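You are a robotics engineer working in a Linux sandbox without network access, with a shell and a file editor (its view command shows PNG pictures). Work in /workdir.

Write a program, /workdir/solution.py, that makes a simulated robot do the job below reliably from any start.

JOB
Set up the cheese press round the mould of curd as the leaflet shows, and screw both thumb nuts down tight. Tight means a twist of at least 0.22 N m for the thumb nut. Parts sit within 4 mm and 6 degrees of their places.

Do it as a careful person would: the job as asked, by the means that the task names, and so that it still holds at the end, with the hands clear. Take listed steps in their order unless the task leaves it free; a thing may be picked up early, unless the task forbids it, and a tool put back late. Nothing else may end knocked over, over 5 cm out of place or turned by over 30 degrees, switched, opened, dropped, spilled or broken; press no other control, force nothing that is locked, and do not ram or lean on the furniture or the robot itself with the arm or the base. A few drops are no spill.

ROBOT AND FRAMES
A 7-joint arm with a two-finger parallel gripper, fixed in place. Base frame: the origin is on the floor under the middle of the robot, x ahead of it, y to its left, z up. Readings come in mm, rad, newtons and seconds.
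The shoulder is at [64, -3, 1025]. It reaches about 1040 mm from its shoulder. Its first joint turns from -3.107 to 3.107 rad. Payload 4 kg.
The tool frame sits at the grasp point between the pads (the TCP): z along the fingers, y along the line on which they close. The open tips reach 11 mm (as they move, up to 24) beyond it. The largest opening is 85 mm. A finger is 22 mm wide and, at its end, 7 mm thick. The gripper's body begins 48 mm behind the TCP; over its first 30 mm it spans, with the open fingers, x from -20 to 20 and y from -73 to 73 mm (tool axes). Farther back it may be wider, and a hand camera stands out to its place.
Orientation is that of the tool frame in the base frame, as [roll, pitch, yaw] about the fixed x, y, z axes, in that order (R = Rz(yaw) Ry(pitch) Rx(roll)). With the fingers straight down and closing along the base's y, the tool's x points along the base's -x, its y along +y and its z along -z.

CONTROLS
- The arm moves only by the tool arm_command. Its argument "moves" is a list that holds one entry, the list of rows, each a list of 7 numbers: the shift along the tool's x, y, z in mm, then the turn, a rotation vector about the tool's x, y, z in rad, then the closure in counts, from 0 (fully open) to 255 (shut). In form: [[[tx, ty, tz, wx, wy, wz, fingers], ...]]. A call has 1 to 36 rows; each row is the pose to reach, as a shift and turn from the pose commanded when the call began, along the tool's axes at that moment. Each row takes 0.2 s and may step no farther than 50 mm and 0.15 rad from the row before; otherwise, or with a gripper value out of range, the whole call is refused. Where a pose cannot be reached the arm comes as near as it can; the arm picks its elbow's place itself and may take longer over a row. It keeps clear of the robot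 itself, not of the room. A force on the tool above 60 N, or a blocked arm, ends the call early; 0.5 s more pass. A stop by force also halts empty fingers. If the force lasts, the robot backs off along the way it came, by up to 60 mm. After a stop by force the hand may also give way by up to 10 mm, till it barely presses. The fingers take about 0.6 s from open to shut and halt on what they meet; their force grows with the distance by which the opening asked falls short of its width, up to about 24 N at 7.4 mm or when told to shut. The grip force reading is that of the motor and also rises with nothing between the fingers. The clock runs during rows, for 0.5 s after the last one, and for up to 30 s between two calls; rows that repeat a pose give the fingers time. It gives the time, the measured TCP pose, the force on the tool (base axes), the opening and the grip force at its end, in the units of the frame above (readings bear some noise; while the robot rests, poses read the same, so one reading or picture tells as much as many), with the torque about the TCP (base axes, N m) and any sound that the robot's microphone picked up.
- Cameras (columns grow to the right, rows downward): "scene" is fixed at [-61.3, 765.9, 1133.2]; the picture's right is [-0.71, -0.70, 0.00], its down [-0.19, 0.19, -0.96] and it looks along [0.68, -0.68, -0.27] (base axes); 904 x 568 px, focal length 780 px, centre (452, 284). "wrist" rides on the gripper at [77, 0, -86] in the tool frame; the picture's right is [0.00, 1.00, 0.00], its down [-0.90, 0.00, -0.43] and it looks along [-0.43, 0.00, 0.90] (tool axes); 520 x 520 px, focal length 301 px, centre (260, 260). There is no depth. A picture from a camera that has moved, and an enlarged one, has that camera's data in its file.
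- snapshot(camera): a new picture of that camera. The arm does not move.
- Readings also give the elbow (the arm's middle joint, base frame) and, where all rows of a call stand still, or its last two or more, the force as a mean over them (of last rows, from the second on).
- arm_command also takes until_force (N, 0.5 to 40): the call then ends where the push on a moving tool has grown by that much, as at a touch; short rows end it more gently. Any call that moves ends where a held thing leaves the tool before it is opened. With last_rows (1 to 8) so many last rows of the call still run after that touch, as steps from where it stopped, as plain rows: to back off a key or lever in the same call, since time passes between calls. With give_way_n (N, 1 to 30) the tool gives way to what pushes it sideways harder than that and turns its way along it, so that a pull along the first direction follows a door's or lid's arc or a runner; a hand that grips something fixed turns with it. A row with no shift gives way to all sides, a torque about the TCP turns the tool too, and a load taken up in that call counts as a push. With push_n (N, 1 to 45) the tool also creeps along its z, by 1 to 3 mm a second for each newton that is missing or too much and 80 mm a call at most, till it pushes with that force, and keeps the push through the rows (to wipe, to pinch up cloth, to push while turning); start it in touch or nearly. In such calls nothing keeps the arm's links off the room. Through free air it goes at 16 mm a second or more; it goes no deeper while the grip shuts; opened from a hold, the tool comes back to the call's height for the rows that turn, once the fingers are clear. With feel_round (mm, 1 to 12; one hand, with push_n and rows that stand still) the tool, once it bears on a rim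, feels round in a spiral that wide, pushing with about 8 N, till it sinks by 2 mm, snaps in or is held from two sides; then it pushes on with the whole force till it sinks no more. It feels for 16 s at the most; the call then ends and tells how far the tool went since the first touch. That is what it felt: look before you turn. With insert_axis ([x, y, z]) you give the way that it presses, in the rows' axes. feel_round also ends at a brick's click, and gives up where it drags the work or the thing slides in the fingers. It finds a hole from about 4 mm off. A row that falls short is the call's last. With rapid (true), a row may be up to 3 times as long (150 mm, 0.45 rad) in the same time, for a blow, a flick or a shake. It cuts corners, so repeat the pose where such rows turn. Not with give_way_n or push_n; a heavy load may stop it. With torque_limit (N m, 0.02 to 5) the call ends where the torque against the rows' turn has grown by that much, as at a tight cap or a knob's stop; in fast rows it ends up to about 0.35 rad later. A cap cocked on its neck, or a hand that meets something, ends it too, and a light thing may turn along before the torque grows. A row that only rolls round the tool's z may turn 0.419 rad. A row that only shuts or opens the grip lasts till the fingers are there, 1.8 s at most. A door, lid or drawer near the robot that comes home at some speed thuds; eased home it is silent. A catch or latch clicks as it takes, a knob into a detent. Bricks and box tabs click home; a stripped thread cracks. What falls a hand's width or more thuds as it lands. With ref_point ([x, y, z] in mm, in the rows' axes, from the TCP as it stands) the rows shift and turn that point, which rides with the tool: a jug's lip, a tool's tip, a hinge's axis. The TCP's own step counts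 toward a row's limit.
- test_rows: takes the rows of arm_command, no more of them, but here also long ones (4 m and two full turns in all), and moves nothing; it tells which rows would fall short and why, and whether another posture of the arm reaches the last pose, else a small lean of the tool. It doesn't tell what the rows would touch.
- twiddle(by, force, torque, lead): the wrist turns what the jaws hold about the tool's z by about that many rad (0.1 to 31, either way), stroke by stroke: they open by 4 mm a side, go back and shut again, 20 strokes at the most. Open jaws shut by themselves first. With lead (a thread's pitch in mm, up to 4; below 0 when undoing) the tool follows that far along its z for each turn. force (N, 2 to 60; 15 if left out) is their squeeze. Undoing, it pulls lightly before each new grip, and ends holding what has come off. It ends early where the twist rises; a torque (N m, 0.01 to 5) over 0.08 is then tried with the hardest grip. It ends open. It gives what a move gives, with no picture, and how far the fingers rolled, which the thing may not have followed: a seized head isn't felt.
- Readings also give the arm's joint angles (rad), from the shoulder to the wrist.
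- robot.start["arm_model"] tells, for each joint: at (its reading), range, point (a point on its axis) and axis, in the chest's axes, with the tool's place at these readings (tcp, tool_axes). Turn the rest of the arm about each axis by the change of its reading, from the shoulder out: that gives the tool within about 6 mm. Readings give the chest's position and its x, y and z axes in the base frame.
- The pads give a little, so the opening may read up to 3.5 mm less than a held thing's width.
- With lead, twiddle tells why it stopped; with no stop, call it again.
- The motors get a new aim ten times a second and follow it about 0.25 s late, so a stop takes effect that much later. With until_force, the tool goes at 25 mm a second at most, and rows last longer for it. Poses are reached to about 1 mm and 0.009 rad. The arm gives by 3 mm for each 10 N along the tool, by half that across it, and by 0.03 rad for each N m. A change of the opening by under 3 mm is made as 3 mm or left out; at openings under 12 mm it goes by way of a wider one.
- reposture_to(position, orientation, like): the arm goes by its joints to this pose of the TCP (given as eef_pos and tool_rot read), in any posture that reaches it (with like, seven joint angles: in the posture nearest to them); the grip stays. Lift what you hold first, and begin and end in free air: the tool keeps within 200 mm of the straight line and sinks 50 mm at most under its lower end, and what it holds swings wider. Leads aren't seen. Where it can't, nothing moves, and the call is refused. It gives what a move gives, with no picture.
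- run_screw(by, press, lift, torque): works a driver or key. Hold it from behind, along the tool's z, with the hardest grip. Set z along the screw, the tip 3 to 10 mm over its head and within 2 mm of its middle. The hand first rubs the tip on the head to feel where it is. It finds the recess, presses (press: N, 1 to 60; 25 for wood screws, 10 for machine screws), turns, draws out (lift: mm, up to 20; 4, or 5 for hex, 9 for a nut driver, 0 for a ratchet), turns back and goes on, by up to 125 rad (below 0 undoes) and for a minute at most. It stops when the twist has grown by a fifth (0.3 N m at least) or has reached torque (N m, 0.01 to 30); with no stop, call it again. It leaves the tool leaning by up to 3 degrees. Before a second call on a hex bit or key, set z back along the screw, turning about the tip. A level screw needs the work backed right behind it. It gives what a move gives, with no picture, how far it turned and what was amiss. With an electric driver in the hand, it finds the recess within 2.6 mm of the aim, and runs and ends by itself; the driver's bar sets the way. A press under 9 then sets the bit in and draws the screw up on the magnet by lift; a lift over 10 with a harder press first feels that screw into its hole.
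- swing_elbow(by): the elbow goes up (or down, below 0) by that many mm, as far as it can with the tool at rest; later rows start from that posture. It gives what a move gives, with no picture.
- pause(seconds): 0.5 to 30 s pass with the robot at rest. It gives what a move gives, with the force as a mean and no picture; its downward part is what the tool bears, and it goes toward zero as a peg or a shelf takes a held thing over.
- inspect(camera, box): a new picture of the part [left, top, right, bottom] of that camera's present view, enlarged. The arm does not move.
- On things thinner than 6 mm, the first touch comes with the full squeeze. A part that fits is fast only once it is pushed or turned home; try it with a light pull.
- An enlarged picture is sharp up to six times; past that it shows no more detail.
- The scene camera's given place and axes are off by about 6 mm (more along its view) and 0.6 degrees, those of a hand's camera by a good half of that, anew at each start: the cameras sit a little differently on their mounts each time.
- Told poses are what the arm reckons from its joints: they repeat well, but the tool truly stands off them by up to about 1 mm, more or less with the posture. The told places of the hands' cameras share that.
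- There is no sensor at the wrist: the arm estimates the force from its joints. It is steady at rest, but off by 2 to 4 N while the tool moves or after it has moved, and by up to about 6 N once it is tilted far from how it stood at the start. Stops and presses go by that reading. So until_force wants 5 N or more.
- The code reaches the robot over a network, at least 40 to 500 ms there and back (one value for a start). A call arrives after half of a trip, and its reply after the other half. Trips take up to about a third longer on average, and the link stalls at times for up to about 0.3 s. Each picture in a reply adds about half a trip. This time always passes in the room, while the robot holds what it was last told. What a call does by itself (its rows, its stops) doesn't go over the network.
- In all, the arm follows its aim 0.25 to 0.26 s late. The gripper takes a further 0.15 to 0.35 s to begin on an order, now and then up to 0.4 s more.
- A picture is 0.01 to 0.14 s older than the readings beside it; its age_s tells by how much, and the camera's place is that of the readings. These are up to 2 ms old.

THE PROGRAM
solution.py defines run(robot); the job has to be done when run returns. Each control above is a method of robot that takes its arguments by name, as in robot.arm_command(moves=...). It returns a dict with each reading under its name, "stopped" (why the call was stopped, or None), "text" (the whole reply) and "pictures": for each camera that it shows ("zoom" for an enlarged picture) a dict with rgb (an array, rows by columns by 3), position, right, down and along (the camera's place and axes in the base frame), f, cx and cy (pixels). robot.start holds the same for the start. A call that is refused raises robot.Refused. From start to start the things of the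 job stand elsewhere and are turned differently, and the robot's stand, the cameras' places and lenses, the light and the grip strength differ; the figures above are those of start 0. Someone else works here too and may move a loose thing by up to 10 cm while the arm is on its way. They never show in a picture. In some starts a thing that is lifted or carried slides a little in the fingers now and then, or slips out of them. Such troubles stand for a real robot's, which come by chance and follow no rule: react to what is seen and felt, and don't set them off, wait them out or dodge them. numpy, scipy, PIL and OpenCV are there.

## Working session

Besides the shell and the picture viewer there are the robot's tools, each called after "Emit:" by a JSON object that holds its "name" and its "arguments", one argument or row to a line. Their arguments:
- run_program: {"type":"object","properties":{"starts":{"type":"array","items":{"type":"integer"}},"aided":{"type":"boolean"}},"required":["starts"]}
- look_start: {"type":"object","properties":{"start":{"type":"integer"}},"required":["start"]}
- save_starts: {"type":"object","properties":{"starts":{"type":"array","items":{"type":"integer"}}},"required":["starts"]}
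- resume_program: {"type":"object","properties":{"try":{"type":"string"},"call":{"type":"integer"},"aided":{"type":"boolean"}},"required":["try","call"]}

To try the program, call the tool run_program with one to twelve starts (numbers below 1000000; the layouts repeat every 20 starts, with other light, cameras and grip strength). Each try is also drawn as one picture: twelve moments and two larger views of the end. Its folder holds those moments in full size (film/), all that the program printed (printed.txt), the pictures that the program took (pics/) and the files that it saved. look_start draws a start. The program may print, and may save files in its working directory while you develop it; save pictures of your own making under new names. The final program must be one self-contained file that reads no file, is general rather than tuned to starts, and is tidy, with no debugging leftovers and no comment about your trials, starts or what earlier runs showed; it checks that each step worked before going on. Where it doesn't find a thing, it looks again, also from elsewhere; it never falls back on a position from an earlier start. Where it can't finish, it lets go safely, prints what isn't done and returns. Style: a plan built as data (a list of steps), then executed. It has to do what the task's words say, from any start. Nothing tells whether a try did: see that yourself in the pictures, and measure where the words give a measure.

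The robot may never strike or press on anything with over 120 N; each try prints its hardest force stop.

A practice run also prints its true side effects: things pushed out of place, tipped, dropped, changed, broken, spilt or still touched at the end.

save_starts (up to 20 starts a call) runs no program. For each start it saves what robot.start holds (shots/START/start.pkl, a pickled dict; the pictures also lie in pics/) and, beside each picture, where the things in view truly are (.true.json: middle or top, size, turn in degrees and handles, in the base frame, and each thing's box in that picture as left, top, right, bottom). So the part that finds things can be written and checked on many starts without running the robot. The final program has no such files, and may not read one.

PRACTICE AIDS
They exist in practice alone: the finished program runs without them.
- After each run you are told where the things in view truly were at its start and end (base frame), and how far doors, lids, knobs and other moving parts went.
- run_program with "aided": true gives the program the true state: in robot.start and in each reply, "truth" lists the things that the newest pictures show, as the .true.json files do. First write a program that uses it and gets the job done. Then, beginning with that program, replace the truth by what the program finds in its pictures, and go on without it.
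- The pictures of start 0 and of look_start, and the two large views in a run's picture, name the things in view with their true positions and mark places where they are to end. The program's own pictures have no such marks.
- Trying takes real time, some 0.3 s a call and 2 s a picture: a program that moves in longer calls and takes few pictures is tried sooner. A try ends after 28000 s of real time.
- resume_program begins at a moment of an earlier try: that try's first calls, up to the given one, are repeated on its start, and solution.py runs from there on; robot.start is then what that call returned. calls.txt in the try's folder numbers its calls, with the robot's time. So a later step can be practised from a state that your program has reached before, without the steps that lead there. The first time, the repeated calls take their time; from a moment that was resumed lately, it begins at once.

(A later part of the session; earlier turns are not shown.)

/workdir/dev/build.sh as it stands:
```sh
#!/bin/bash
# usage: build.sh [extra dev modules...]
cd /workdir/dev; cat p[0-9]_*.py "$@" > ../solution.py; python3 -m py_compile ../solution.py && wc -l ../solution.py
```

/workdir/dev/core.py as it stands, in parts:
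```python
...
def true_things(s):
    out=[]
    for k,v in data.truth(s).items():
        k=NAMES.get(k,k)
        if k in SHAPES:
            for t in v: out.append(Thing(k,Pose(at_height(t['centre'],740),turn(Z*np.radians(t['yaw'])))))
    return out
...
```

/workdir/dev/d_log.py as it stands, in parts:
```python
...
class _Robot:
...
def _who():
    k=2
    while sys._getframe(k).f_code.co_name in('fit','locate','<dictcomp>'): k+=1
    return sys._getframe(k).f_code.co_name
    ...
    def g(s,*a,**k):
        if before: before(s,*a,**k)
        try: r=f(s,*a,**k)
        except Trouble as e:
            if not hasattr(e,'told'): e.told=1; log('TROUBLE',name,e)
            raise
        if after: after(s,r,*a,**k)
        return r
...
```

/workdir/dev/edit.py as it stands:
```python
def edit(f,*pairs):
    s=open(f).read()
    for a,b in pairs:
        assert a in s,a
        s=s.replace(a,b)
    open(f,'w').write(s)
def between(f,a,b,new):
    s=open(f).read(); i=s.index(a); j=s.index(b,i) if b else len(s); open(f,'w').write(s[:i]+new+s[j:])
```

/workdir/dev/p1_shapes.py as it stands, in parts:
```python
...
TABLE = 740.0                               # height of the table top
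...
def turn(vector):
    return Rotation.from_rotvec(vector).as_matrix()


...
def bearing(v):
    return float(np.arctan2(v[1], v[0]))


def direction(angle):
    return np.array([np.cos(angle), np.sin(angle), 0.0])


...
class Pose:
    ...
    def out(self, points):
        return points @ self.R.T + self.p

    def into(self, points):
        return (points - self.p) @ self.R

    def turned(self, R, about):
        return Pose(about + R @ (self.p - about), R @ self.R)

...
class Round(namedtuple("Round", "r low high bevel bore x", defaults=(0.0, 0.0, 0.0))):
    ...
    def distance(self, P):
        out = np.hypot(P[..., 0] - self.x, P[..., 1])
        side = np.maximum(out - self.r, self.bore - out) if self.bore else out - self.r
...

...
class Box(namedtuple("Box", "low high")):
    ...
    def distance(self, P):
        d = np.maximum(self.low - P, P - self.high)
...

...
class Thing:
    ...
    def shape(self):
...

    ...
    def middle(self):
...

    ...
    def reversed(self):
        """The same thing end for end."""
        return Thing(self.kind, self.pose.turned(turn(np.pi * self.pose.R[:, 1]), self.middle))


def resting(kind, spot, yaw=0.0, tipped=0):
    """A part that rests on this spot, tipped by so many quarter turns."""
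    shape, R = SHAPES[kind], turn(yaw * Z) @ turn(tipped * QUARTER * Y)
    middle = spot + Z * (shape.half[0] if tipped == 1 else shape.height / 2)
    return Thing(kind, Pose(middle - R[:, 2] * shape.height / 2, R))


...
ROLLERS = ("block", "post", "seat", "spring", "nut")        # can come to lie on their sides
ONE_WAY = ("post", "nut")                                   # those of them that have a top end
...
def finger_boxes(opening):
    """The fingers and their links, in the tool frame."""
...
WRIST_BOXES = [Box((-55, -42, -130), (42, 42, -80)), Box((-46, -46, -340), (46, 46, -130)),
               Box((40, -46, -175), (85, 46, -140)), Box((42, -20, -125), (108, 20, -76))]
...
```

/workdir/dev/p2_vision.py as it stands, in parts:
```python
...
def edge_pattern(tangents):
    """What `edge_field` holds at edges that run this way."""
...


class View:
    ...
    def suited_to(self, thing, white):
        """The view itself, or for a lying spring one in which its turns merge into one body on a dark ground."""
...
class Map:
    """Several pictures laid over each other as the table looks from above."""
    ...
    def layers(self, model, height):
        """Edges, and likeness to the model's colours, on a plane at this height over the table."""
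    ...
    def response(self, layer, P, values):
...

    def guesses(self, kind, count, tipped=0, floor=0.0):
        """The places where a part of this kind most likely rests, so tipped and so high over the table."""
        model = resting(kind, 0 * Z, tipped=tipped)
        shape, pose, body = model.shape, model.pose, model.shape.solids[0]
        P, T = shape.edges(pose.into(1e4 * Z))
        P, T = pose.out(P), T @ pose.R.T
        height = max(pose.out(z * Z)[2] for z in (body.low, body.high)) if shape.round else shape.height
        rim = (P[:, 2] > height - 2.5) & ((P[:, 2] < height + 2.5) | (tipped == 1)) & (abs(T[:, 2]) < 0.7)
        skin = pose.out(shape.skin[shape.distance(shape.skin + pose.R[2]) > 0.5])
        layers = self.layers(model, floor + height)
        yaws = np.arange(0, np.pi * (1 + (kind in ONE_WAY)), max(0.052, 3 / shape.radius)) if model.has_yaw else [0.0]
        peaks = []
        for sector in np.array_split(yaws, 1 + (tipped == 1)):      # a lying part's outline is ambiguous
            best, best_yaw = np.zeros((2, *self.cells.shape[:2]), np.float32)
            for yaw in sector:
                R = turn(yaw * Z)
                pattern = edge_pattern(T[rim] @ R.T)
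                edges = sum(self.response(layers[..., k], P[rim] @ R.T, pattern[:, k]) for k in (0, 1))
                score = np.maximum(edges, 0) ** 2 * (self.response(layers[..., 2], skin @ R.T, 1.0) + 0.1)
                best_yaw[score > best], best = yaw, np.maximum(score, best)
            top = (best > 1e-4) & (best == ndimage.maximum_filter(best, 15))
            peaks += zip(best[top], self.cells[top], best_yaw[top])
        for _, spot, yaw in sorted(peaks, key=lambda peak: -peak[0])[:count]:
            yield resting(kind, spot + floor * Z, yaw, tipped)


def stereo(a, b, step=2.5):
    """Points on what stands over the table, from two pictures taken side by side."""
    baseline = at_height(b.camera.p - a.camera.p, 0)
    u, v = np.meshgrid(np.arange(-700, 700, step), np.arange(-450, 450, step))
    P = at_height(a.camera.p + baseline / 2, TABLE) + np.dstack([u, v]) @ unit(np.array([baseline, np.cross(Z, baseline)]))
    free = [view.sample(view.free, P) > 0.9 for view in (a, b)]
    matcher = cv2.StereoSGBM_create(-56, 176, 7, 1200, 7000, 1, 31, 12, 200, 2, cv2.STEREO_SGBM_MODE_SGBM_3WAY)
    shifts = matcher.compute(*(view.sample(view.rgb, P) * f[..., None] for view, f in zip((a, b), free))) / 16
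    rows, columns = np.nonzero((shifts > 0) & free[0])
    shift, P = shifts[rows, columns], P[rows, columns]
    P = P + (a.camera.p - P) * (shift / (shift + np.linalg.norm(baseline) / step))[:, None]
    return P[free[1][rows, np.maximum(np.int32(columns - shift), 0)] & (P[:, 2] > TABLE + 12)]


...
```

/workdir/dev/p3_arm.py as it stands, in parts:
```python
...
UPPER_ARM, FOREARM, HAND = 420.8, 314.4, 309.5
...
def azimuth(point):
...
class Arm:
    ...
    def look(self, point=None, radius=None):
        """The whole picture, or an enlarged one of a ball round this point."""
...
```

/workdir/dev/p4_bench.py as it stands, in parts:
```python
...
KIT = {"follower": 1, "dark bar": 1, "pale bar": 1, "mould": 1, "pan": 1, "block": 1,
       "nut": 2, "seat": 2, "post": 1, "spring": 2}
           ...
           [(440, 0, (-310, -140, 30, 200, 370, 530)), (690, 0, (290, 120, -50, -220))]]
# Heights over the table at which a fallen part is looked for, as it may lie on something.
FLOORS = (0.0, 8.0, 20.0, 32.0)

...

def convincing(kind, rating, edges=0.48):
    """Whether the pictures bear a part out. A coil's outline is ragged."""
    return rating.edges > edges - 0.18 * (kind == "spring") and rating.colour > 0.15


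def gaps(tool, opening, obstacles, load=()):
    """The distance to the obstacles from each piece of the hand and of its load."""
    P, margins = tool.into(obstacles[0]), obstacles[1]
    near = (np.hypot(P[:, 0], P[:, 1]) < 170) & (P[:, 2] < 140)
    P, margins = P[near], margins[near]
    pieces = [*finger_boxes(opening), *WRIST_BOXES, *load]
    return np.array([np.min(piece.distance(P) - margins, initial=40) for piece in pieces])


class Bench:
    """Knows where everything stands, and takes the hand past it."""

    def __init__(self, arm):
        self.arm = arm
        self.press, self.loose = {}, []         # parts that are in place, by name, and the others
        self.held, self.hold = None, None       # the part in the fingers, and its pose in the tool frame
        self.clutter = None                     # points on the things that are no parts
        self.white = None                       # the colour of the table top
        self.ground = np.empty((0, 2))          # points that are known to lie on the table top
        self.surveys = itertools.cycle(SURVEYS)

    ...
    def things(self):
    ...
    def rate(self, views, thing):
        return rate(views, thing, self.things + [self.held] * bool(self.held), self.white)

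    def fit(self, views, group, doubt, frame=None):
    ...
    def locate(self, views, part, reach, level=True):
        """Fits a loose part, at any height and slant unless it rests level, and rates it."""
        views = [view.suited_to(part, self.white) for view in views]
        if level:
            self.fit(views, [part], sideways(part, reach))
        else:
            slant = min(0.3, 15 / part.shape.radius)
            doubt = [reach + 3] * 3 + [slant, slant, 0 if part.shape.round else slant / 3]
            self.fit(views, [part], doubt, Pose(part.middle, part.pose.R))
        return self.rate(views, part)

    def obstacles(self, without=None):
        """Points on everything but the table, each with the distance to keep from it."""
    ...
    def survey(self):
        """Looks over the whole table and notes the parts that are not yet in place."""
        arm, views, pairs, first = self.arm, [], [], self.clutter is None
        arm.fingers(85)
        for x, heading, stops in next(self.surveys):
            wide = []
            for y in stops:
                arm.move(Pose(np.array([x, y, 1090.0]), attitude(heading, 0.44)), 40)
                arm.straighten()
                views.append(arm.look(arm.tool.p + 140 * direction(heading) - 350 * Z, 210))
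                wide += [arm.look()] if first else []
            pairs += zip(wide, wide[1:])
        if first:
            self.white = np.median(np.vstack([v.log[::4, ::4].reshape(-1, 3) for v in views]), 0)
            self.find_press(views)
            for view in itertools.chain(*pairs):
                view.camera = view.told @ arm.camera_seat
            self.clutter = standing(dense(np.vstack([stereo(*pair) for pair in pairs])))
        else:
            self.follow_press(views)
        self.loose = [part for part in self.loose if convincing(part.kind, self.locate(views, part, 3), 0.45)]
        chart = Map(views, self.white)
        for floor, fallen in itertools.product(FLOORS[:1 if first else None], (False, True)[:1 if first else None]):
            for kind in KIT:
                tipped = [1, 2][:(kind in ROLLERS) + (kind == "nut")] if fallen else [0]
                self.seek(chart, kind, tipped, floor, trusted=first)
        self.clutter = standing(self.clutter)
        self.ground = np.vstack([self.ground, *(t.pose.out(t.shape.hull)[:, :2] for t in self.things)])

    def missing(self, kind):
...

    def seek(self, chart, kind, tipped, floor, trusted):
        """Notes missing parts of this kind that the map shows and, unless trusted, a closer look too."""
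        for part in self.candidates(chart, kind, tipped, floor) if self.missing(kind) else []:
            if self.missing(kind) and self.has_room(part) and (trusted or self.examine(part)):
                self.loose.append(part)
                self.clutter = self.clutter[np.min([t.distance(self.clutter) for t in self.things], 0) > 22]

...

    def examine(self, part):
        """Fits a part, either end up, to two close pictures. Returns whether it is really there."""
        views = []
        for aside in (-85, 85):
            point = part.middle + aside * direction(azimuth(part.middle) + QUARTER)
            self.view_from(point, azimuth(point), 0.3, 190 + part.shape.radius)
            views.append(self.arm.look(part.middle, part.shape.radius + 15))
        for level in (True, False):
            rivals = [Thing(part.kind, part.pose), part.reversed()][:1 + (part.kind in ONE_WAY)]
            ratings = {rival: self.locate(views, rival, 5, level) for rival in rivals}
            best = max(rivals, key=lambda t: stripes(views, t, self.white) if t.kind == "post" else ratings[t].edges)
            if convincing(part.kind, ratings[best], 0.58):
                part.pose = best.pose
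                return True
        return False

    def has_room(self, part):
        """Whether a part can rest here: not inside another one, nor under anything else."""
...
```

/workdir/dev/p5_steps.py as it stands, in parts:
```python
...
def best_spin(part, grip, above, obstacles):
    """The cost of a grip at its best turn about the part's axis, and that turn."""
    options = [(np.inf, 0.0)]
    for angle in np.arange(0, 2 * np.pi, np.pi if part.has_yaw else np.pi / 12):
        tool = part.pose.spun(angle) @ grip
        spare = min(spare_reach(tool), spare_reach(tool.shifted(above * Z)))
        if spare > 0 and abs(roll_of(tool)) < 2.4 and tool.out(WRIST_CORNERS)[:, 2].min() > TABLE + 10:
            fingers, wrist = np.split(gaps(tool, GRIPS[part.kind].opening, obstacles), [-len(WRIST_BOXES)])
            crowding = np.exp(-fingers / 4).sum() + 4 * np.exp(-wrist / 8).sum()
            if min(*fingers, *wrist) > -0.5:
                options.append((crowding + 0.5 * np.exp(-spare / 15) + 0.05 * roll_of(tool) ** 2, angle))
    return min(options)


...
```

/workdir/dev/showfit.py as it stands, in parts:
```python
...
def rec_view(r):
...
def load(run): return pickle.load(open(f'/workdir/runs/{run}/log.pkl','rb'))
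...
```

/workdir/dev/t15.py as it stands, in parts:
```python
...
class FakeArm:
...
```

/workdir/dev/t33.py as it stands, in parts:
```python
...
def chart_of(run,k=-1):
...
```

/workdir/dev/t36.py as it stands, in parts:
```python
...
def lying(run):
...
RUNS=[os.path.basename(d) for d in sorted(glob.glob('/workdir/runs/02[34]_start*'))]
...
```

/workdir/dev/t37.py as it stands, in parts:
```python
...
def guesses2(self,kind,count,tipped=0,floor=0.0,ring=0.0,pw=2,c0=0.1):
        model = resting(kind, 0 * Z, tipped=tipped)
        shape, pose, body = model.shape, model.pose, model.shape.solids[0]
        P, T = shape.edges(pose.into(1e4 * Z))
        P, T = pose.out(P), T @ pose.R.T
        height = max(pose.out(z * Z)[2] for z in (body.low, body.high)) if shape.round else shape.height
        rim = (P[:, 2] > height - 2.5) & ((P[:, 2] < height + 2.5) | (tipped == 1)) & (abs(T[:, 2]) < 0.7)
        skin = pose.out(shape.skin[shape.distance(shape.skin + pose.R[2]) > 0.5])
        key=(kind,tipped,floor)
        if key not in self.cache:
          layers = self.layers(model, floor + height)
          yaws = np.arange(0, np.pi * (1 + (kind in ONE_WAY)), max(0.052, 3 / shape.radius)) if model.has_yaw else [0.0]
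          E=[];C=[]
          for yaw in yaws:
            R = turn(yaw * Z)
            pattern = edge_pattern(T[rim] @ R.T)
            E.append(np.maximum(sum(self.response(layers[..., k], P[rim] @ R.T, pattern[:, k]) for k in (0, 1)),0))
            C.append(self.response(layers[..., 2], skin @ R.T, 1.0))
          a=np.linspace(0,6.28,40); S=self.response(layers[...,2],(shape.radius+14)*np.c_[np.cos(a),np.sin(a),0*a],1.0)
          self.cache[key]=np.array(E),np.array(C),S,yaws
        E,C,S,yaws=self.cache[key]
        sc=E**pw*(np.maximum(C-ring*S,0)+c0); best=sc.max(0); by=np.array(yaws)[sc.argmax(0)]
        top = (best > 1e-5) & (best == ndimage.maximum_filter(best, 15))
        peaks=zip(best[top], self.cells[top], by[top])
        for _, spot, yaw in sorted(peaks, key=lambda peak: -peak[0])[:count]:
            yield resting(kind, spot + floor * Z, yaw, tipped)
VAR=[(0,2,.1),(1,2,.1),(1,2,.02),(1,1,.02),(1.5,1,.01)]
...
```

```bash
cd /workdir/dev && sed -i 's/self.cache\[key\]=np.array(E),np.array(C),S,yaws/self.cache[key]=np.array(E),np.array(C),np.maximum(S-np.median(S),0),yaws/; s/^VAR=.*/VAR=[(0,2,.1),(1,2,.1),(1,1,.1),(1,1,.05),(1,1.5,.05)]/' t37.py && python3 t37.py | grep -v "\['0([0-9]*)', '0([0-9]*)', '0([0-9]*)', '0([0-9]*)', '0([0-9]*)'\]" &
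cd /workdir/dev && sleep 1 && cat > t38.py <<'EOF'
from t37 import *
for run in RUNS[:2]+RUNS[4:]:
    L=load(run); c=L['charts'][0]; b=Bench(FakeArm()); b.white=L['white']; b.clutter=c['clutter']; T=TT(c['things']); b.press=dict(zip(('base','rod 1','rod 2'),T)); b.loose=[]
    ch=Map([rec_view(r) for r in c['views']],b.white); ch.cache={}
    TH=true_things(int(run.split('start')[1])); row=[]
    for kind in KIT:
        mine=[t for t in TH if t.kind==kind]; out=[]
        for ring,pw,c0 in VAR:
            G=[g for g in guesses2(ch,kind,40,0,0.,ring,pw,c0) if b.has_room(g)]
            out.append(max(min([i for i,g in enumerate(G) if np.hypot(*(g.middle-t.middle)[:2])<14]+[99]) for t in mine)-len(mine)+1)
        if any(out): row.append(f'{kind} {out}')
        b.loose+=mine
    print(run,row,flush=True)
EOF
python3 t38.py; wait
```

```text
023_start0 []
023_start2 ['pan [0, 0, 1, 1, 0]']
024_start11 ['spring [0, 0, 1, 1, 1]']
024_start4 []
024_start5 []
024_start7 ['pan [0, 0, 99, 99, 0]']
023_start0 post 90 ['0(4)', '1(12)', '-', '-', '-']
023_start2 post 90 ['0(0)', '1(0)', '-', '-', '1(0)']
023_start5 nut 90 ['3(2)', '0(2)', '0(2)', '0(2)', '0(2)']
023_start8 post 90 ['0(2)', '8(12)', '-', '-', '11(12)']
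024_start11 post 90 ['0(3)', '6(3)', '9(3)', '9(3)', '7(3)']
024_start4 post 90 ['0(3)', '1(3)', '7(3)', '8(3)', '2(3)']
024_start4 nut 90 ['2(6)', '0(6)', '0(6)', '0(6)', '0(6)']
024_start5 post 90 ['0(2)', '0(2)', '8(2)', '9(2)', '0(2)']
024_start5 nut 90 ['17(3)', '2(3)', '0(3)', '0(3)', '0(3)']
024_start7 post 90 ['0(0)', '0(0)', '0(0)', '1(0)', '0(0)']
024_start8 post 90 ['0(4)', '4(4)', '13(4)', '21(4)', '6(4)']
024_start8 nut 90 ['15(4)', '4(4)', '0(4)', '0(4)', '1(4)']
024_start8 []
```

```bash
cd /workdir/dev && sed -i 's/np.array(C),np.maximum(S-np.median(S),0),yaws/np.array(C),S,yaws/; s/sc=E\*\*pw\*(np.maximum(C-ring\*S,0)+c0)/sc=E**pw*(C+c0)\/(S+ring)/; s/^VAR=.*/VAR=[(9,2,.1),(.3,2,.1),(.15,2,.1),(.15,2,.03),(.05,2,.02)]/' t37.py && (python3 t37.py | grep -v "\['0([0-9]*)', '0([0-9]*)', '0([0-9]*)', '0([0-9]*)', '0([0-9]*)'\]" & python3 t38.py; wait)
```

```text
023_start0 ['spring [0, 0, 0, 0, 4]']
023_start2 ['spring [0, 1, 1, 1, 1]']
024_start11 ['spring [0, 2, 4, 3, 4]']
024_start4 ['spring [0, 0, 1, 1, 3]']
024_start5 ['spring [0, 1, 2, 2, 2]']
023_start0 post 90 ['0(4)', '4(12)', '6(12)', '-', '-']
023_start2 post 90 ['0(0)', '0(0)', '3(0)', '3(0)', '4(0)']
023_start5 nut 90 ['2(2)', '1(2)', '1(2)', '1(2)', '1(4)']
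023_start8 post 90 ['0(2)', '7(2)', '7(2)', '7(2)', '9(2)']
024_start11 post 90 ['0(3)', '6(3)', '6(3)', '6(3)', '7(3)']
024_start4 post 90 ['0(3)', '3(3)', '3(3)', '3(3)', '7(3)']
024_start4 nut 90 ['2(6)', '0(6)', '0(6)', '0(6)', '0(6)']
024_start5 post 90 ['0(2)', '2(2)', '5(2)', '2(2)', '11(2)']
024_start5 nut 90 ['16(3)', '1(3)', '1(3)', '1(3)', '0(3)']
024_start7 post 90 ['0(0)', '1(0)', '3(0)', '2(0)', '6(0)']
024_start8 post 90 ['0(4)', '5(4)', '8(4)', '8(4)', '8(4)']
024_start8 nut 90 ['15(4)', '4(4)', '1(4)', '0(4)', '0(4)']
024_start7 ['spring [0, 1, 1, 1, 2]']
024_start8 ['spring [0, 2, 2, 2, 2]']
```

```bash
cd /workdir/dev && python3 - <<'EOF'
from edit import *
between('p2_vision.py','        peaks = []\n        for sector in','def stereo(','''        best, best_yaw = np.zeros((2, *self.cells.shape[:2]), np.float32)
        for yaw in yaws:
            R = turn(yaw * Z)
            pattern = edge_pattern(T[rim] @ R.T)
            edges = sum(self.response(layers[..., k], P[rim] @ R.T, pattern[:, k]) for k in (0, 1))
            score = np.maximum(edges, 0) ** 2 * (self.response(layers[..., 2], skin @ R.T, 1.0) + 0.1)
            best_yaw[score > best], best = yaw, np.maximum(score, best)
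        if "black" in shape.colours:            # shadows are dark too, but have no light ground round them
            ring = (shape.radius + 14) * np.array([direction(angle) for angle in np.arange(40) * np.pi / 20])
            best /= self.response(layers[..., 2], ring, 1.0) + 0.1
        top = (best > 1e-4) & (best == ndimage.maximum_filter(best, 15))
        for k in np.argsort(-best[top])[:count]:
            yield resting(kind, self.cells[top][k] + floor * Z, best_yaw[top][k], tipped)


''')
edit('p1_shapes.py',('''        return Thing(self.kind, self.pose.turned(turn(np.pi * self.pose.R[:, 1]), self.middle))
''','''        return Thing(self.kind, self.pose.turned(turn(np.pi * self.pose.R[:, 1]), self.middle))

    def lookalikes(self):
        """The thing itself and, if it lies on its side and is too stubby to tell which way, turned every way."""
        stubby = self.pose.tipped == 1 and self.shape.height < 3 * self.shape.half[0]
        angles = np.arange(6 * (1 + (self.kind in ONE_WAY)) if stubby else 1) * np.pi / 6
        return [Thing(self.kind, self.pose.turned(turn(angle * Z), self.middle)) for angle in angles]
'''))
EOF
cat > t39.py <<'EOF'
from t36 import *
for run in RUNS[int(sys.argv[1])::2]:
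    b,ch=chart_of(run); L=load(run)
    for kind,x,y,z,t in lying(run):
        if z<700 or kind not in('nut','block') or t>100: continue
        G=[g for g in ch.guesses(kind,40,1) if b.has_room(g)][:7]; k=int(np.argmin([np.hypot(g.middle[0]-x,g.middle[1]-y) for g in G]))
        t0=time.time(); R=[(b.locate(ch.views,r,6),r) for r in G[k].lookalikes()]; t1=time.time()-t0
        R.sort(key=lambda q:-q[0].edges)
        o=max(b.locate(ch.views,r,6).edges for r in G[(k==0)*1].lookalikes())
        print(run,kind,'rank',k,[f'{q.edges:.2f}/{q.colour:.2f}@{np.degrees(bearing(r.pose.R[:,2])):.0f},{np.hypot(r.middle[0]-x,r.middle[1]-y):.0f}' for q,r in R[:5]],f'other {o:.2f} {t1:.1f}s',flush=True)
EOF
python3 t39.py 0 & python3 t39.py 1; wait
```

```text
023_start5 nut rank 1 ['0.56/0.57@135,1', '0.42/0.55@141,2', '0.32/0.54@-47,7', '0.26/0.51@-31,4', '0.24/0.45@25,4'] other 0.42 1.2s
023_start8 nut rank 0 ['0.67/0.60@-0,1', '0.40/0.56@179,7', '0.25/0.41@163,4', '0.25/0.46@-157,1', '0.23/0.53@17,3'] other 0.48 1.2s
024_start4 block rank 0 ['0.73/0.48@180,1', '0.52/0.52@90,1', '0.24/0.46@111,8', '0.20/0.47@-110,4', '0.18/0.46@159,5'] other 0.39 0.6s
024_start11 block rank 0 ['0.64/0.52@90,2', '0.44/0.53@-0,2', '0.21/0.46@67,4', '0.19/0.50@20,4', '0.17/0.50@156,4'] other 0.46 1.0s
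024_start11 nut rank 0 ['0.67/0.59@-1,2', '0.39/0.57@-179,9', '0.27/0.54@19,4', '0.23/0.43@163,3', '0.22/0.43@-151,1'] other 0.44 1.1s
024_start4 nut rank 0 ['0.62/0.71@90,1', '0.60/0.71@88,1', '0.45/0.69@-88,5', '0.38/0.67@-97,6', '0.18/0.58@-54,6'] other 0.41 1.4s
024_start5 block rank 0 ['0.65/0.52@-180,2', '0.49/0.59@90,0', '0.25/0.48@112,7', '0.23/0.44@159,7', '0.20/0.52@-112,6'] other 0.40 0.9s
024_start7 block rank 0 ['0.65/0.56@-1,1', '0.53/0.60@91,2', '0.28/0.52@21,8', '0.24/0.52@56,8', '0.24/0.56@116,8'] other 0.39 0.7s
024_start7 nut rank 0 ['0.65/0.57@1,2', '0.45/0.66@180,6', '0.41/0.55@15,4', '0.29/0.52@-26,2', '0.26/0.57@-162,4'] other 0.41 1.2s
024_start5 nut rank 1 ['0.54/0.57@135,2', '0.32/0.53@-45,8', '0.24/0.46@-68,2', '0.20/0.50@-22,3', '0.19/0.41@47,3'] other 0.42 1.4s
024_start8 block rank 0 ['0.72/0.52@90,2', '0.45/0.52@0,2', '0.23/0.48@68,6', '0.22/0.45@20,6', '0.22/0.46@113,5'] other 0.46 0.8s
024_start8 nut rank 0 ['0.52/0.65@91,2', '0.39/0.61@-89,4', '0.35/0.60@-96,4', '0.25/0.47@-17,7', '0.21/0.30@-49,6'] other 0.52 1.0s
```

```bash
cd /workdir/runs && for k in spring block nut seat post; do echo "$k upright/any confirm edges/colour ranges:"; grep -h "fit#.*\(confirm\|_locate\) $k moved" 02[234]_start*/log.txt | grep -o "[0-9.]*/[0-9.]*/[0-9.]*" | python3 -c "
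import sys,numpy as np
a=np.array([l.strip().split('/') for l in sys.stdin],float); print(len(a),np.percentile(a[:,0],[0,5,50,100]).round(2),np.percentile(a[:,1],[0,5,50,100]).round(2))"; done; grep -h "exam#.*spring" 02[34]_start*/log.txt | sed -E 's/.*exam#[0-9]+ //; s/ +/ /g' | awk '{print}' | cut -c1-100 | sort -t/ -k2 | tail -22
```

```text
spring upright/any confirm edges/colour ranges:
68 [0.02 0.52 0.63 0.75] [0.58 0.68 0.78 0.92]
block upright/any confirm edges/colour ranges:
50 [0.02 0.63 0.85 0.92] [0.   0.18 0.34 0.55]
nut upright/any confirm edges/colour ranges:
71 [0.5  0.61 0.73 0.83] [0.35 0.4  0.6  0.78]
seat upright/any confirm edges/colour ranges:
42 [0.05 0.81 0.85 0.9 ] [0.01 0.36 0.53 0.62]
post upright/any confirm edges/colour ranges:
48 [0.61 0.66 0.72 0.78] [0.39 0.45 0.57 0.74]
spring tipped 0 level [389.3 598.3 758.0] 0.06/0.48/0.90 err[-66.7 618.3 0.0] tilt0
spring tipped 0 free [583.0 114.8 753.2] 0.32/0.51/0.87 err[-116.0 -12.2 -4.8] tilt0
spring tipped 0 free [532.7 -6.9 755.5] 0.35/0.57/0.89 err[ 42.7 -27.9 6.5] tilt90
spring tipped 0 level [532.8 -4.7 758.0] 0.28/0.59/0.89 err[ 42.8 -25.7 9.0] tilt90
spring tipped 0 level [527.7 -62.5 758.0] 0.26/0.62/0.88 err[ 71.7 -42.5 0.0] tilt0
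spring tipped 0 free [523.7 -67.5 765.2] 0.30/0.62/0.89 err[ 67.7 -47.5 7.2] tilt0
spring tipped 0 free [523.3 -67.2 764.8] 0.32/0.63/0.88 err[ 67.3 -47.2 6.8] tilt0
spring tipped 0 level [529.8 29.3 758.0] 0.27/0.63/0.90 err[-215.2 129.3 0.0] tilt0
spring tipped 1 level [477.6 10.6 749.2] 0.36/0.65/0.40 err[3.6 3.6 0.2] tilt90
spring tipped 0 level [570.0 -7.4 776.9] 0.15/0.65/0.90 err[-175.0 92.6 18.9] tilt0
spring tipped 0 free [573.3 -8.1 770.9] 0.31/0.66/0.87 err[-171.7 91.9 12.9] tilt0
spring tipped 0 free [529.5 26.5 754.2] 0.33/0.66/0.90 err[-215.5 126.5 -3.8] tilt0
spring tipped 0 level [525.2 -73.4 758.0] 0.18/0.70/0.87 err[-7.8 81.6 9.0] tilt90
spring tipped 1 free [479.2 5.3 755.5] 0.43/0.72/0.34 err[ 5.2 -1.7 6.5] tilt90
spring tipped 1 level [473.3 3.9 749.2] 0.48/0.74/0.26 err[ 0.3 -1.1 0.2] tilt90
spring tipped 0 level [611.7 276.9 758.0] 0.68/0.79/0.67 err[1.7 0.9 0.0] tilt0
spring tipped 0 level [600.5 -48.9 758.0] 0.67/0.80/0.88 err[0.5 1.1 0.0] tilt0
spring tipped 0 level [735.0 4.3 758.0] 0.61/0.81/0.67 err[-2.0 0.3 0.0] tilt0
spring tipped 0 level [485.2 19.4 758.0] 0.69/0.82/0.85 err[-1.8 -0.6 0.0] tilt0
spring tipped 1 level [487.4 21.4 749.2] 0.49/0.86/0.49 err[-2.6 0.4 0.2] tilt90
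spring tipped 1 level [600.0 -50.3 749.2] 0.57/0.86/1.09 err[-0.0 1.7 0.2] tilt90
spring tipped 1 level [ 534.8 -154.6 749.2] 0.51/0.89/1.07 err[1.8 0.4 0.2] tilt90
```

```bash
cd /workdir/runs && grep -n -B12 -A3 "TROUBLE" 024_start4/log.txt | grep -v "exam#" | sed -E 's/ +/ /g' | cut -c1-170 | head -40; grep "stand nut" 024_start4/joints.txt | head -14 | cut -c1-170
```

```text
83-[ 447.5 c252] grip lean -0.47 roll 0.3 tipped 1 at [ 480.4 -130.5]
84-[ 457.6 c257] fit#15 _locate block moved [-0.1 0.2 0.0] deg [0.0 0.0 0.1] 0.83/0.36/0.40 err[ 0.3 -0.1 0.0] tilt90
85-[ 462.8 c260] fit#16 _locate block moved [0.0 0.1 0.0] deg [ 0.0 -0.0 -0.2] 0.87/0.22/0.44 err[ 0.3 -0.0 0.0] tilt90
86-[ 468.1 c264] set down at [ 500.4 -130.3 740.0]
87-[ 476.7 c268] stop stopped in row 7: the force on the tool changed by as much as was aske [491.1, -135.3, 765.4] F [0.5, -2.0, 0.9] w 39.5
88-[ 488.4 c273] reposture_to [-1.379, 0.274, -0.511, 2.028, -1.168, 1.077, 2.138] []
90-[ 500.6 c279] STOOD block err[ 0.9 -0.9 0.0] tilt0
91-[ 500.6 c279] == stand nut 1 [538.6 26.9 757.3]
92-[ 500.6 c279] grip lean -0.55 roll 1.5 tipped 1 at [538.6 16.9]
93-[ 507.8 c283] fit#17 _locate nut moved [-0.1 -0.2 0.0] deg [-0.0 0.0 -0.6] 0.74/0.58/0.53 err[ 0.5 -1.3 0.3] tilt90
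94-[ 508.9 c285] stop stopped in row 17: the force on the tool changed by as much as was ask [539.0, 40.6, 771.9] F [0.3, 0.1, -0.3] w 48.3
95:[ 513.3 c285] TROUBLE pick the fingers met something at the nut
96-[ 520.4 c287] == stand post 1 [577.2 -17.4 749.0]
97-[ 520.4 c287] grip lean -0.47 roll 1.7 tipped 1 at [582.5 -59.6]
98-[ 526.4 c291] fit#18 _locate post moved [-0.3 -0.7 0.0] deg [ 0.0 0.0 -0.3] 0.70/0.58/0.53 err[ 0.9 -0.1 0.0] tilt90
280 arm_command stand nut [457.0, -41.8, 871.3] [-0.23, 0.318, -0.145, 2.222, 0.143, 0.307, -0.133] [0.3, -0.5, 0.4] 48.3
281 arm_command stand nut [538.7, 40.5, 871.1] [0.173, 0.771, -0.382, 1.534, 0.78, 1.293, 0.7] [-0.1, 0.2, -0.7] 48.3
282 arm_command stand nut [538.5, 41.0, 853.1] [0.178, 0.798, -0.372, 1.55, 0.792, 1.26, 0.674] [-0.3, 0.1, -0.6] 48.3
284 arm_command stand nut [538.5, 40.7, 853.6] [0.178, 0.799, -0.372, 1.545, 0.789, 1.264, 0.67] [0.2, -0.1, -0.1] 48.3
285 arm_command stand nut [539.0, 40.6, 771.9] [0.199, 0.939, -0.335, 1.58, 0.869, 1.129, 0.546] [0.3, 0.1, -0.3] 48.3
286 arm_command stand nut [538.6, 40.8, 1013.8] [0.164, 0.599, -0.41, 1.337, 0.689, 1.58, 0.909] [-0.6, -0.3, -0.8] 48.3
287 arm_command stand nut [538.6, 40.2, 1090.2] [0.159, 0.557, -0.443, 1.161, 0.696, 1.768, 1.021] [-0.4, 0.5, -1.7] 48.3
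```

```bash
cd /workdir/runs && grep -n -B4 -A2 "TROUBLE" 024_start11/log.txt | grep -v "exam#" | sed -E 's/ +/ /g' | cut -c1-200 | head -20; n=$(grep "TROUBLE" 024_start11/log.txt | head -1 | sed -E 's/.* c([0-9]+)\].*/\1/'); awk -v n=$n '$1>=n-5 && $1<=n+1' 024_start11/joints.txt | cut -c1-170; ls 024_start11 024_start11/film | head -30
```

```text
85-[ 518.8 c272] fit#19 _locate spring moved [0.3 1.3 0.0] deg [-0.0 -0.0 2.6] 0.59/0.72/0.55 err[2.1 1.6 0.2] tilt90
86-[ 524.1 c275] fit#20 _locate spring moved [-0.2 -0.5 0.0] deg [ 0.0 -0.0 -0.6] 0.47/0.82/0.53 err[1.9 1.1 0.2] tilt90
87-[ 529.5 c279] set down at [ 534.8 -179.6 740.0]
88-[ 539.5 c283] stop stopped in row 5: the arm was blocked (forearm on something outside); [556.4, -158.8, 790.4] F [1.4, 0.6, 1.1] w 17.6
89:[ 541.4 c283] TROUBLE set_down the arm stopped: stopped in row 5: the arm was blocked (forearm on something outside); the commanded pose is now the measured one
90-[ 541.4 c283] set down at [ 518.4 -161.2 749.2]
91-[ 565.2 c293] real 481
278 arm_command stand spring [541.4, -149.9, 779.7] [-0.058, 1.094, 0.171, 1.072, 0.152, 1.45, 0.546] [1.5, 2.1, -2.6] 17.6
279 arm_command stand spring [541.4, -149.9, 819.9] [-0.058, 1.037, 0.173, 1.058, 0.159, 1.518, 0.564] [1.2, 1.4, -1.8] 17.6
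280 arm_command stand spring [541.2, -150.3, 880.8] [-0.058, 0.958, 0.175, 1.019, 0.169, 1.628, 0.592] [0.7, -0.4, -1.0] 17.6
281 arm_command stand spring [547.0, -157.4, 879.9] [0.532, 0.73, 0.89, 1.794, -0.14, 0.639, -1.089] [2.2, 0.7, 1.3] 17.6
282 arm_command stand spring [548.7, -162.2, 879.8] [0.459, 1.351, 1.166, 0.99, -0.169, 1.651, -1.864] [3.2, 1.0, -0.8] 17.6
283 arm_command stand spring [556.4, -158.8, 790.4] [0.445, 1.484, 1.127, 0.953, -0.258, 1.583, -1.962] [1.4, 0.6, 1.1] 17.6
284 arm_command stand spring [556.2, -159.1, 880.8] [0.459, 1.346, 1.166, 0.974, -0.178, 1.649, -1.874] [0.9, 1.4, -0.6] 17.6
024_start11:
calls.txt
film
film.png
joints.txt
log.pkl
log.txt
pics
printed.txt
solution.py

024_start11/film:
00_0s.png
01_28s.png
02_59s.png
03_93s.png
04_124s.png
05_158s.png
06_210s.png
07_264s.png
08_329s.png
09_387s.png
10_477s.png
11_565s.png
```

```bash
cd /workdir/dev && python3 - <<'EOF'
from edit import *
between('p4_bench.py','def convincing(','class Bench:','''def convincing(kind, rating, edges=0.48):
    """Whether the pictures bear a part out. A coil has a ragged outline, and a colour that is easily matched."""
    allowance, colour = (0.18, 0.45) if kind == "spring" else (0.0, 0.12)
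    return rating.edges > edges - allowance and rating.colour > colour


def forearm_gap(tool, P):
    """The distance to these points from where the forearm may be when the wrist is low."""
    wrist = tool.p - HAND * tool.R[:, 2]
    if wrist[2] > TABLE + 280:
        return 40.0
    way = P - wrist + 100 * direction(azimuth(wrist))
    return np.maximum(np.hypot(way[:, 0], way[:, 1]) - 170, -way[:, 2] - 55).min(initial=40)


def gaps(tool, opening, obstacles, load=()):
    """The distance to the obstacles from each piece of the fingers, of their load, and of the arm behind them."""
    P, margins = tool.into(obstacles[0]), obstacles[1]
    near = (np.hypot(P[:, 0], P[:, 1]) < 170) & (P[:, 2] < 140)
    P, margins = P[near], margins[near]
    pieces = [*finger_boxes(opening), *load, *WRIST_BOXES]
    return np.r_[[np.min(piece.distance(P) - margins, initial=40) for piece in pieces], forearm_gap(tool, obstacles[0])]


''')
edit('p4_bench.py',
('''# Heights over the table at which a fallen part is looked for, as it may lie on something.
FLOORS = (0.0, 8.0, 20.0, 32.0)''','''# Heights over the table at which a part is looked for: on the table first, then on other things.
FLOORS = [(0.0,), (8.0, 20.0, 32.0)]'''),
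('''        return rate(views, thing, self.things + [self.held] * bool(self.held), self.white)
''','''        views = [view.suited_to(thing, self.white) for view in views]
        return rate(views, thing, self.things + [self.held] * bool(self.held), self.white)
'''),
('''        return self.rate(views, part)

    def obstacles''','''        return rate(views, part, self.things, self.white)

    def obstacles'''),
('''        for floor, fallen in itertools.product(FLOORS[:1 if first else None], (False, True)[:1 if first else None]):
            for kind in KIT:
                tipped = [1, 2][:(kind in ROLLERS) + (kind == "nut")] if fallen else [0]
                self.seek(chart, kind, tipped, floor, trusted=first)
''','''        for floors, kind in itertools.product(FLOORS[:1] if first else FLOORS, KIT):
            self.seek(chart, kind, floors, undisturbed=first)
'''),
('''azimuth(point), 0.3, 190 + part.shape.radius)''','''azimuth(point), lean, 190 + part.shape.radius)'''),
('''        views = []
        for aside in (-85, 85):''','''        views, lean = [], np.clip((np.hypot(*part.middle[:2]) - 470) / 400, -0.1, 0.3)
        for aside in (-85, 85):'''),
)
between('p4_bench.py','    def seek(','    def examine(','''    def seek(self, chart, kind, floors, undisturbed):
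        """Notes the missing parts of this kind. Once things may have fallen, each needs a closer look."""
        tips = range(1 if undisturbed else 1 + (kind in ROLLERS) + (kind == "nut"))
        found = self.candidates(chart, kind, tips, floors) if self.missing(kind) else []
        for part in itertools.islice(filter(self.has_room, found), 5):
            if self.missing(kind) and (undisturbed or self.examine(part)):
                self.loose.append(part)
                self.clutter = self.clutter[np.min([t.distance(self.clutter) for t in self.things], 0) > 22]

    def candidates(self, chart, kind, tips=(0,), floors=(0.0,)):
        """Parts of this kind that the pictures show, tipped and raised by so much, the likeliest first."""
        scores = {}
        for tipped, floor in itertools.product(tips, floors):
            for guess in itertools.islice(filter(self.has_room, chart.guesses(kind, 40, tipped, floor)), 7):
                reach = 11 if guess.shape.radius > 50 else 5 + tipped % 2
                ratings = {t: self.locate(chart.views, t, reach, level=not floor) for t in guess.lookalikes()}
                part = max(ratings, key=ratings.get)
                if convincing(kind, ratings[part]):
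                    scores[part] = ratings[part].edges * min(ratings[part].colour, 0.35)
        return sorted(scores, key=scores.get, reverse=True)

''')
edit('p5_steps.py',('[-len(WRIST_BOXES)])','[-len(WRIST_BOXES) - 1])'))
edit('d_log.py',("in('fit','locate','<dictcomp>')","in('fit','locate','_locate','<dictcomp>','<lambda>','<listcomp>')"))
EOF
cat > t40.py <<'EOF'
from t36 import *
for run in RUNS[int(sys.argv[1])::2]:
    b,ch=chart_of(run); L=load(run); row=[]; t0=time.time()
    for kind,x,y,z,t in lying(run):
        if z<700: continue
        C=b.candidates(ch,kind,range(2+(kind=='nut')))
        k=[(i,c.pose.tipped) for i,c in enumerate(C) if np.hypot(c.middle[0]-x,c.middle[1]-y)<10]
        row.append(f'{kind}{round(t/90)} {k} of {len(C)}')
    print(run,row,round(time.time()-t0),flush=True)
EOF
python3 t40.py 0 & python3 t40.py 1; wait
```

```text
023_start0 ['post1 [(0, 1)] of 2', 'spring1 [(0, 1)] of 2', 'nut2 [(0, 0), (1, 2)] of 4'] 24
023_start2 ['post1 [(0, 1)] of 2', 'spring1 [(0, 1)] of 5', 'nut2 [(0, 2), (1, 0)] of 4'] 24
023_start5 ['spring1 [(0, 1)] of 2', 'nut1 [(0, 1)] of 1'] 19
023_start8 ['post1 [(0, 1)] of 1', 'spring1 [(0, 1)] of 3', 'nut1 [(0, 1)] of 2'] 25
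024_start11 ['post1 [(0, 1)] of 1', 'block1 [(0, 1)] of 1', 'spring1 [(0, 1)] of 4', 'nut1 [(0, 1)] of 1'] 34
024_start4 ['post1 [(0, 1)] of 1', 'block1 [(0, 1)] of 3', 'nut1 [(0, 1), (1, 0)] of 2'] 31
024_start5 ['post1 [(0, 1)] of 2', 'block1 [(0, 1)] of 1', 'spring1 [(0, 1)] of 2', 'nut1 [(0, 1)] of 1'] 33
024_start7 ['post1 [(0, 1)] of 2', 'block1 [(0, 1)] of 1', 'spring1 [(0, 1)] of 2', 'nut1 [(0, 1)] of 1'] 34
024_start8 ['post1 [(0, 1)] of 1', 'block1 [(0, 1)] of 1', 'spring1 [(0, 1)] of 3', 'nut1 [(0, 0), (1, 1)] of 3'] 33
```

```bash
cd /workdir/dev && ./build.sh d_log.py
```

```text
1450 ../solution.py
```

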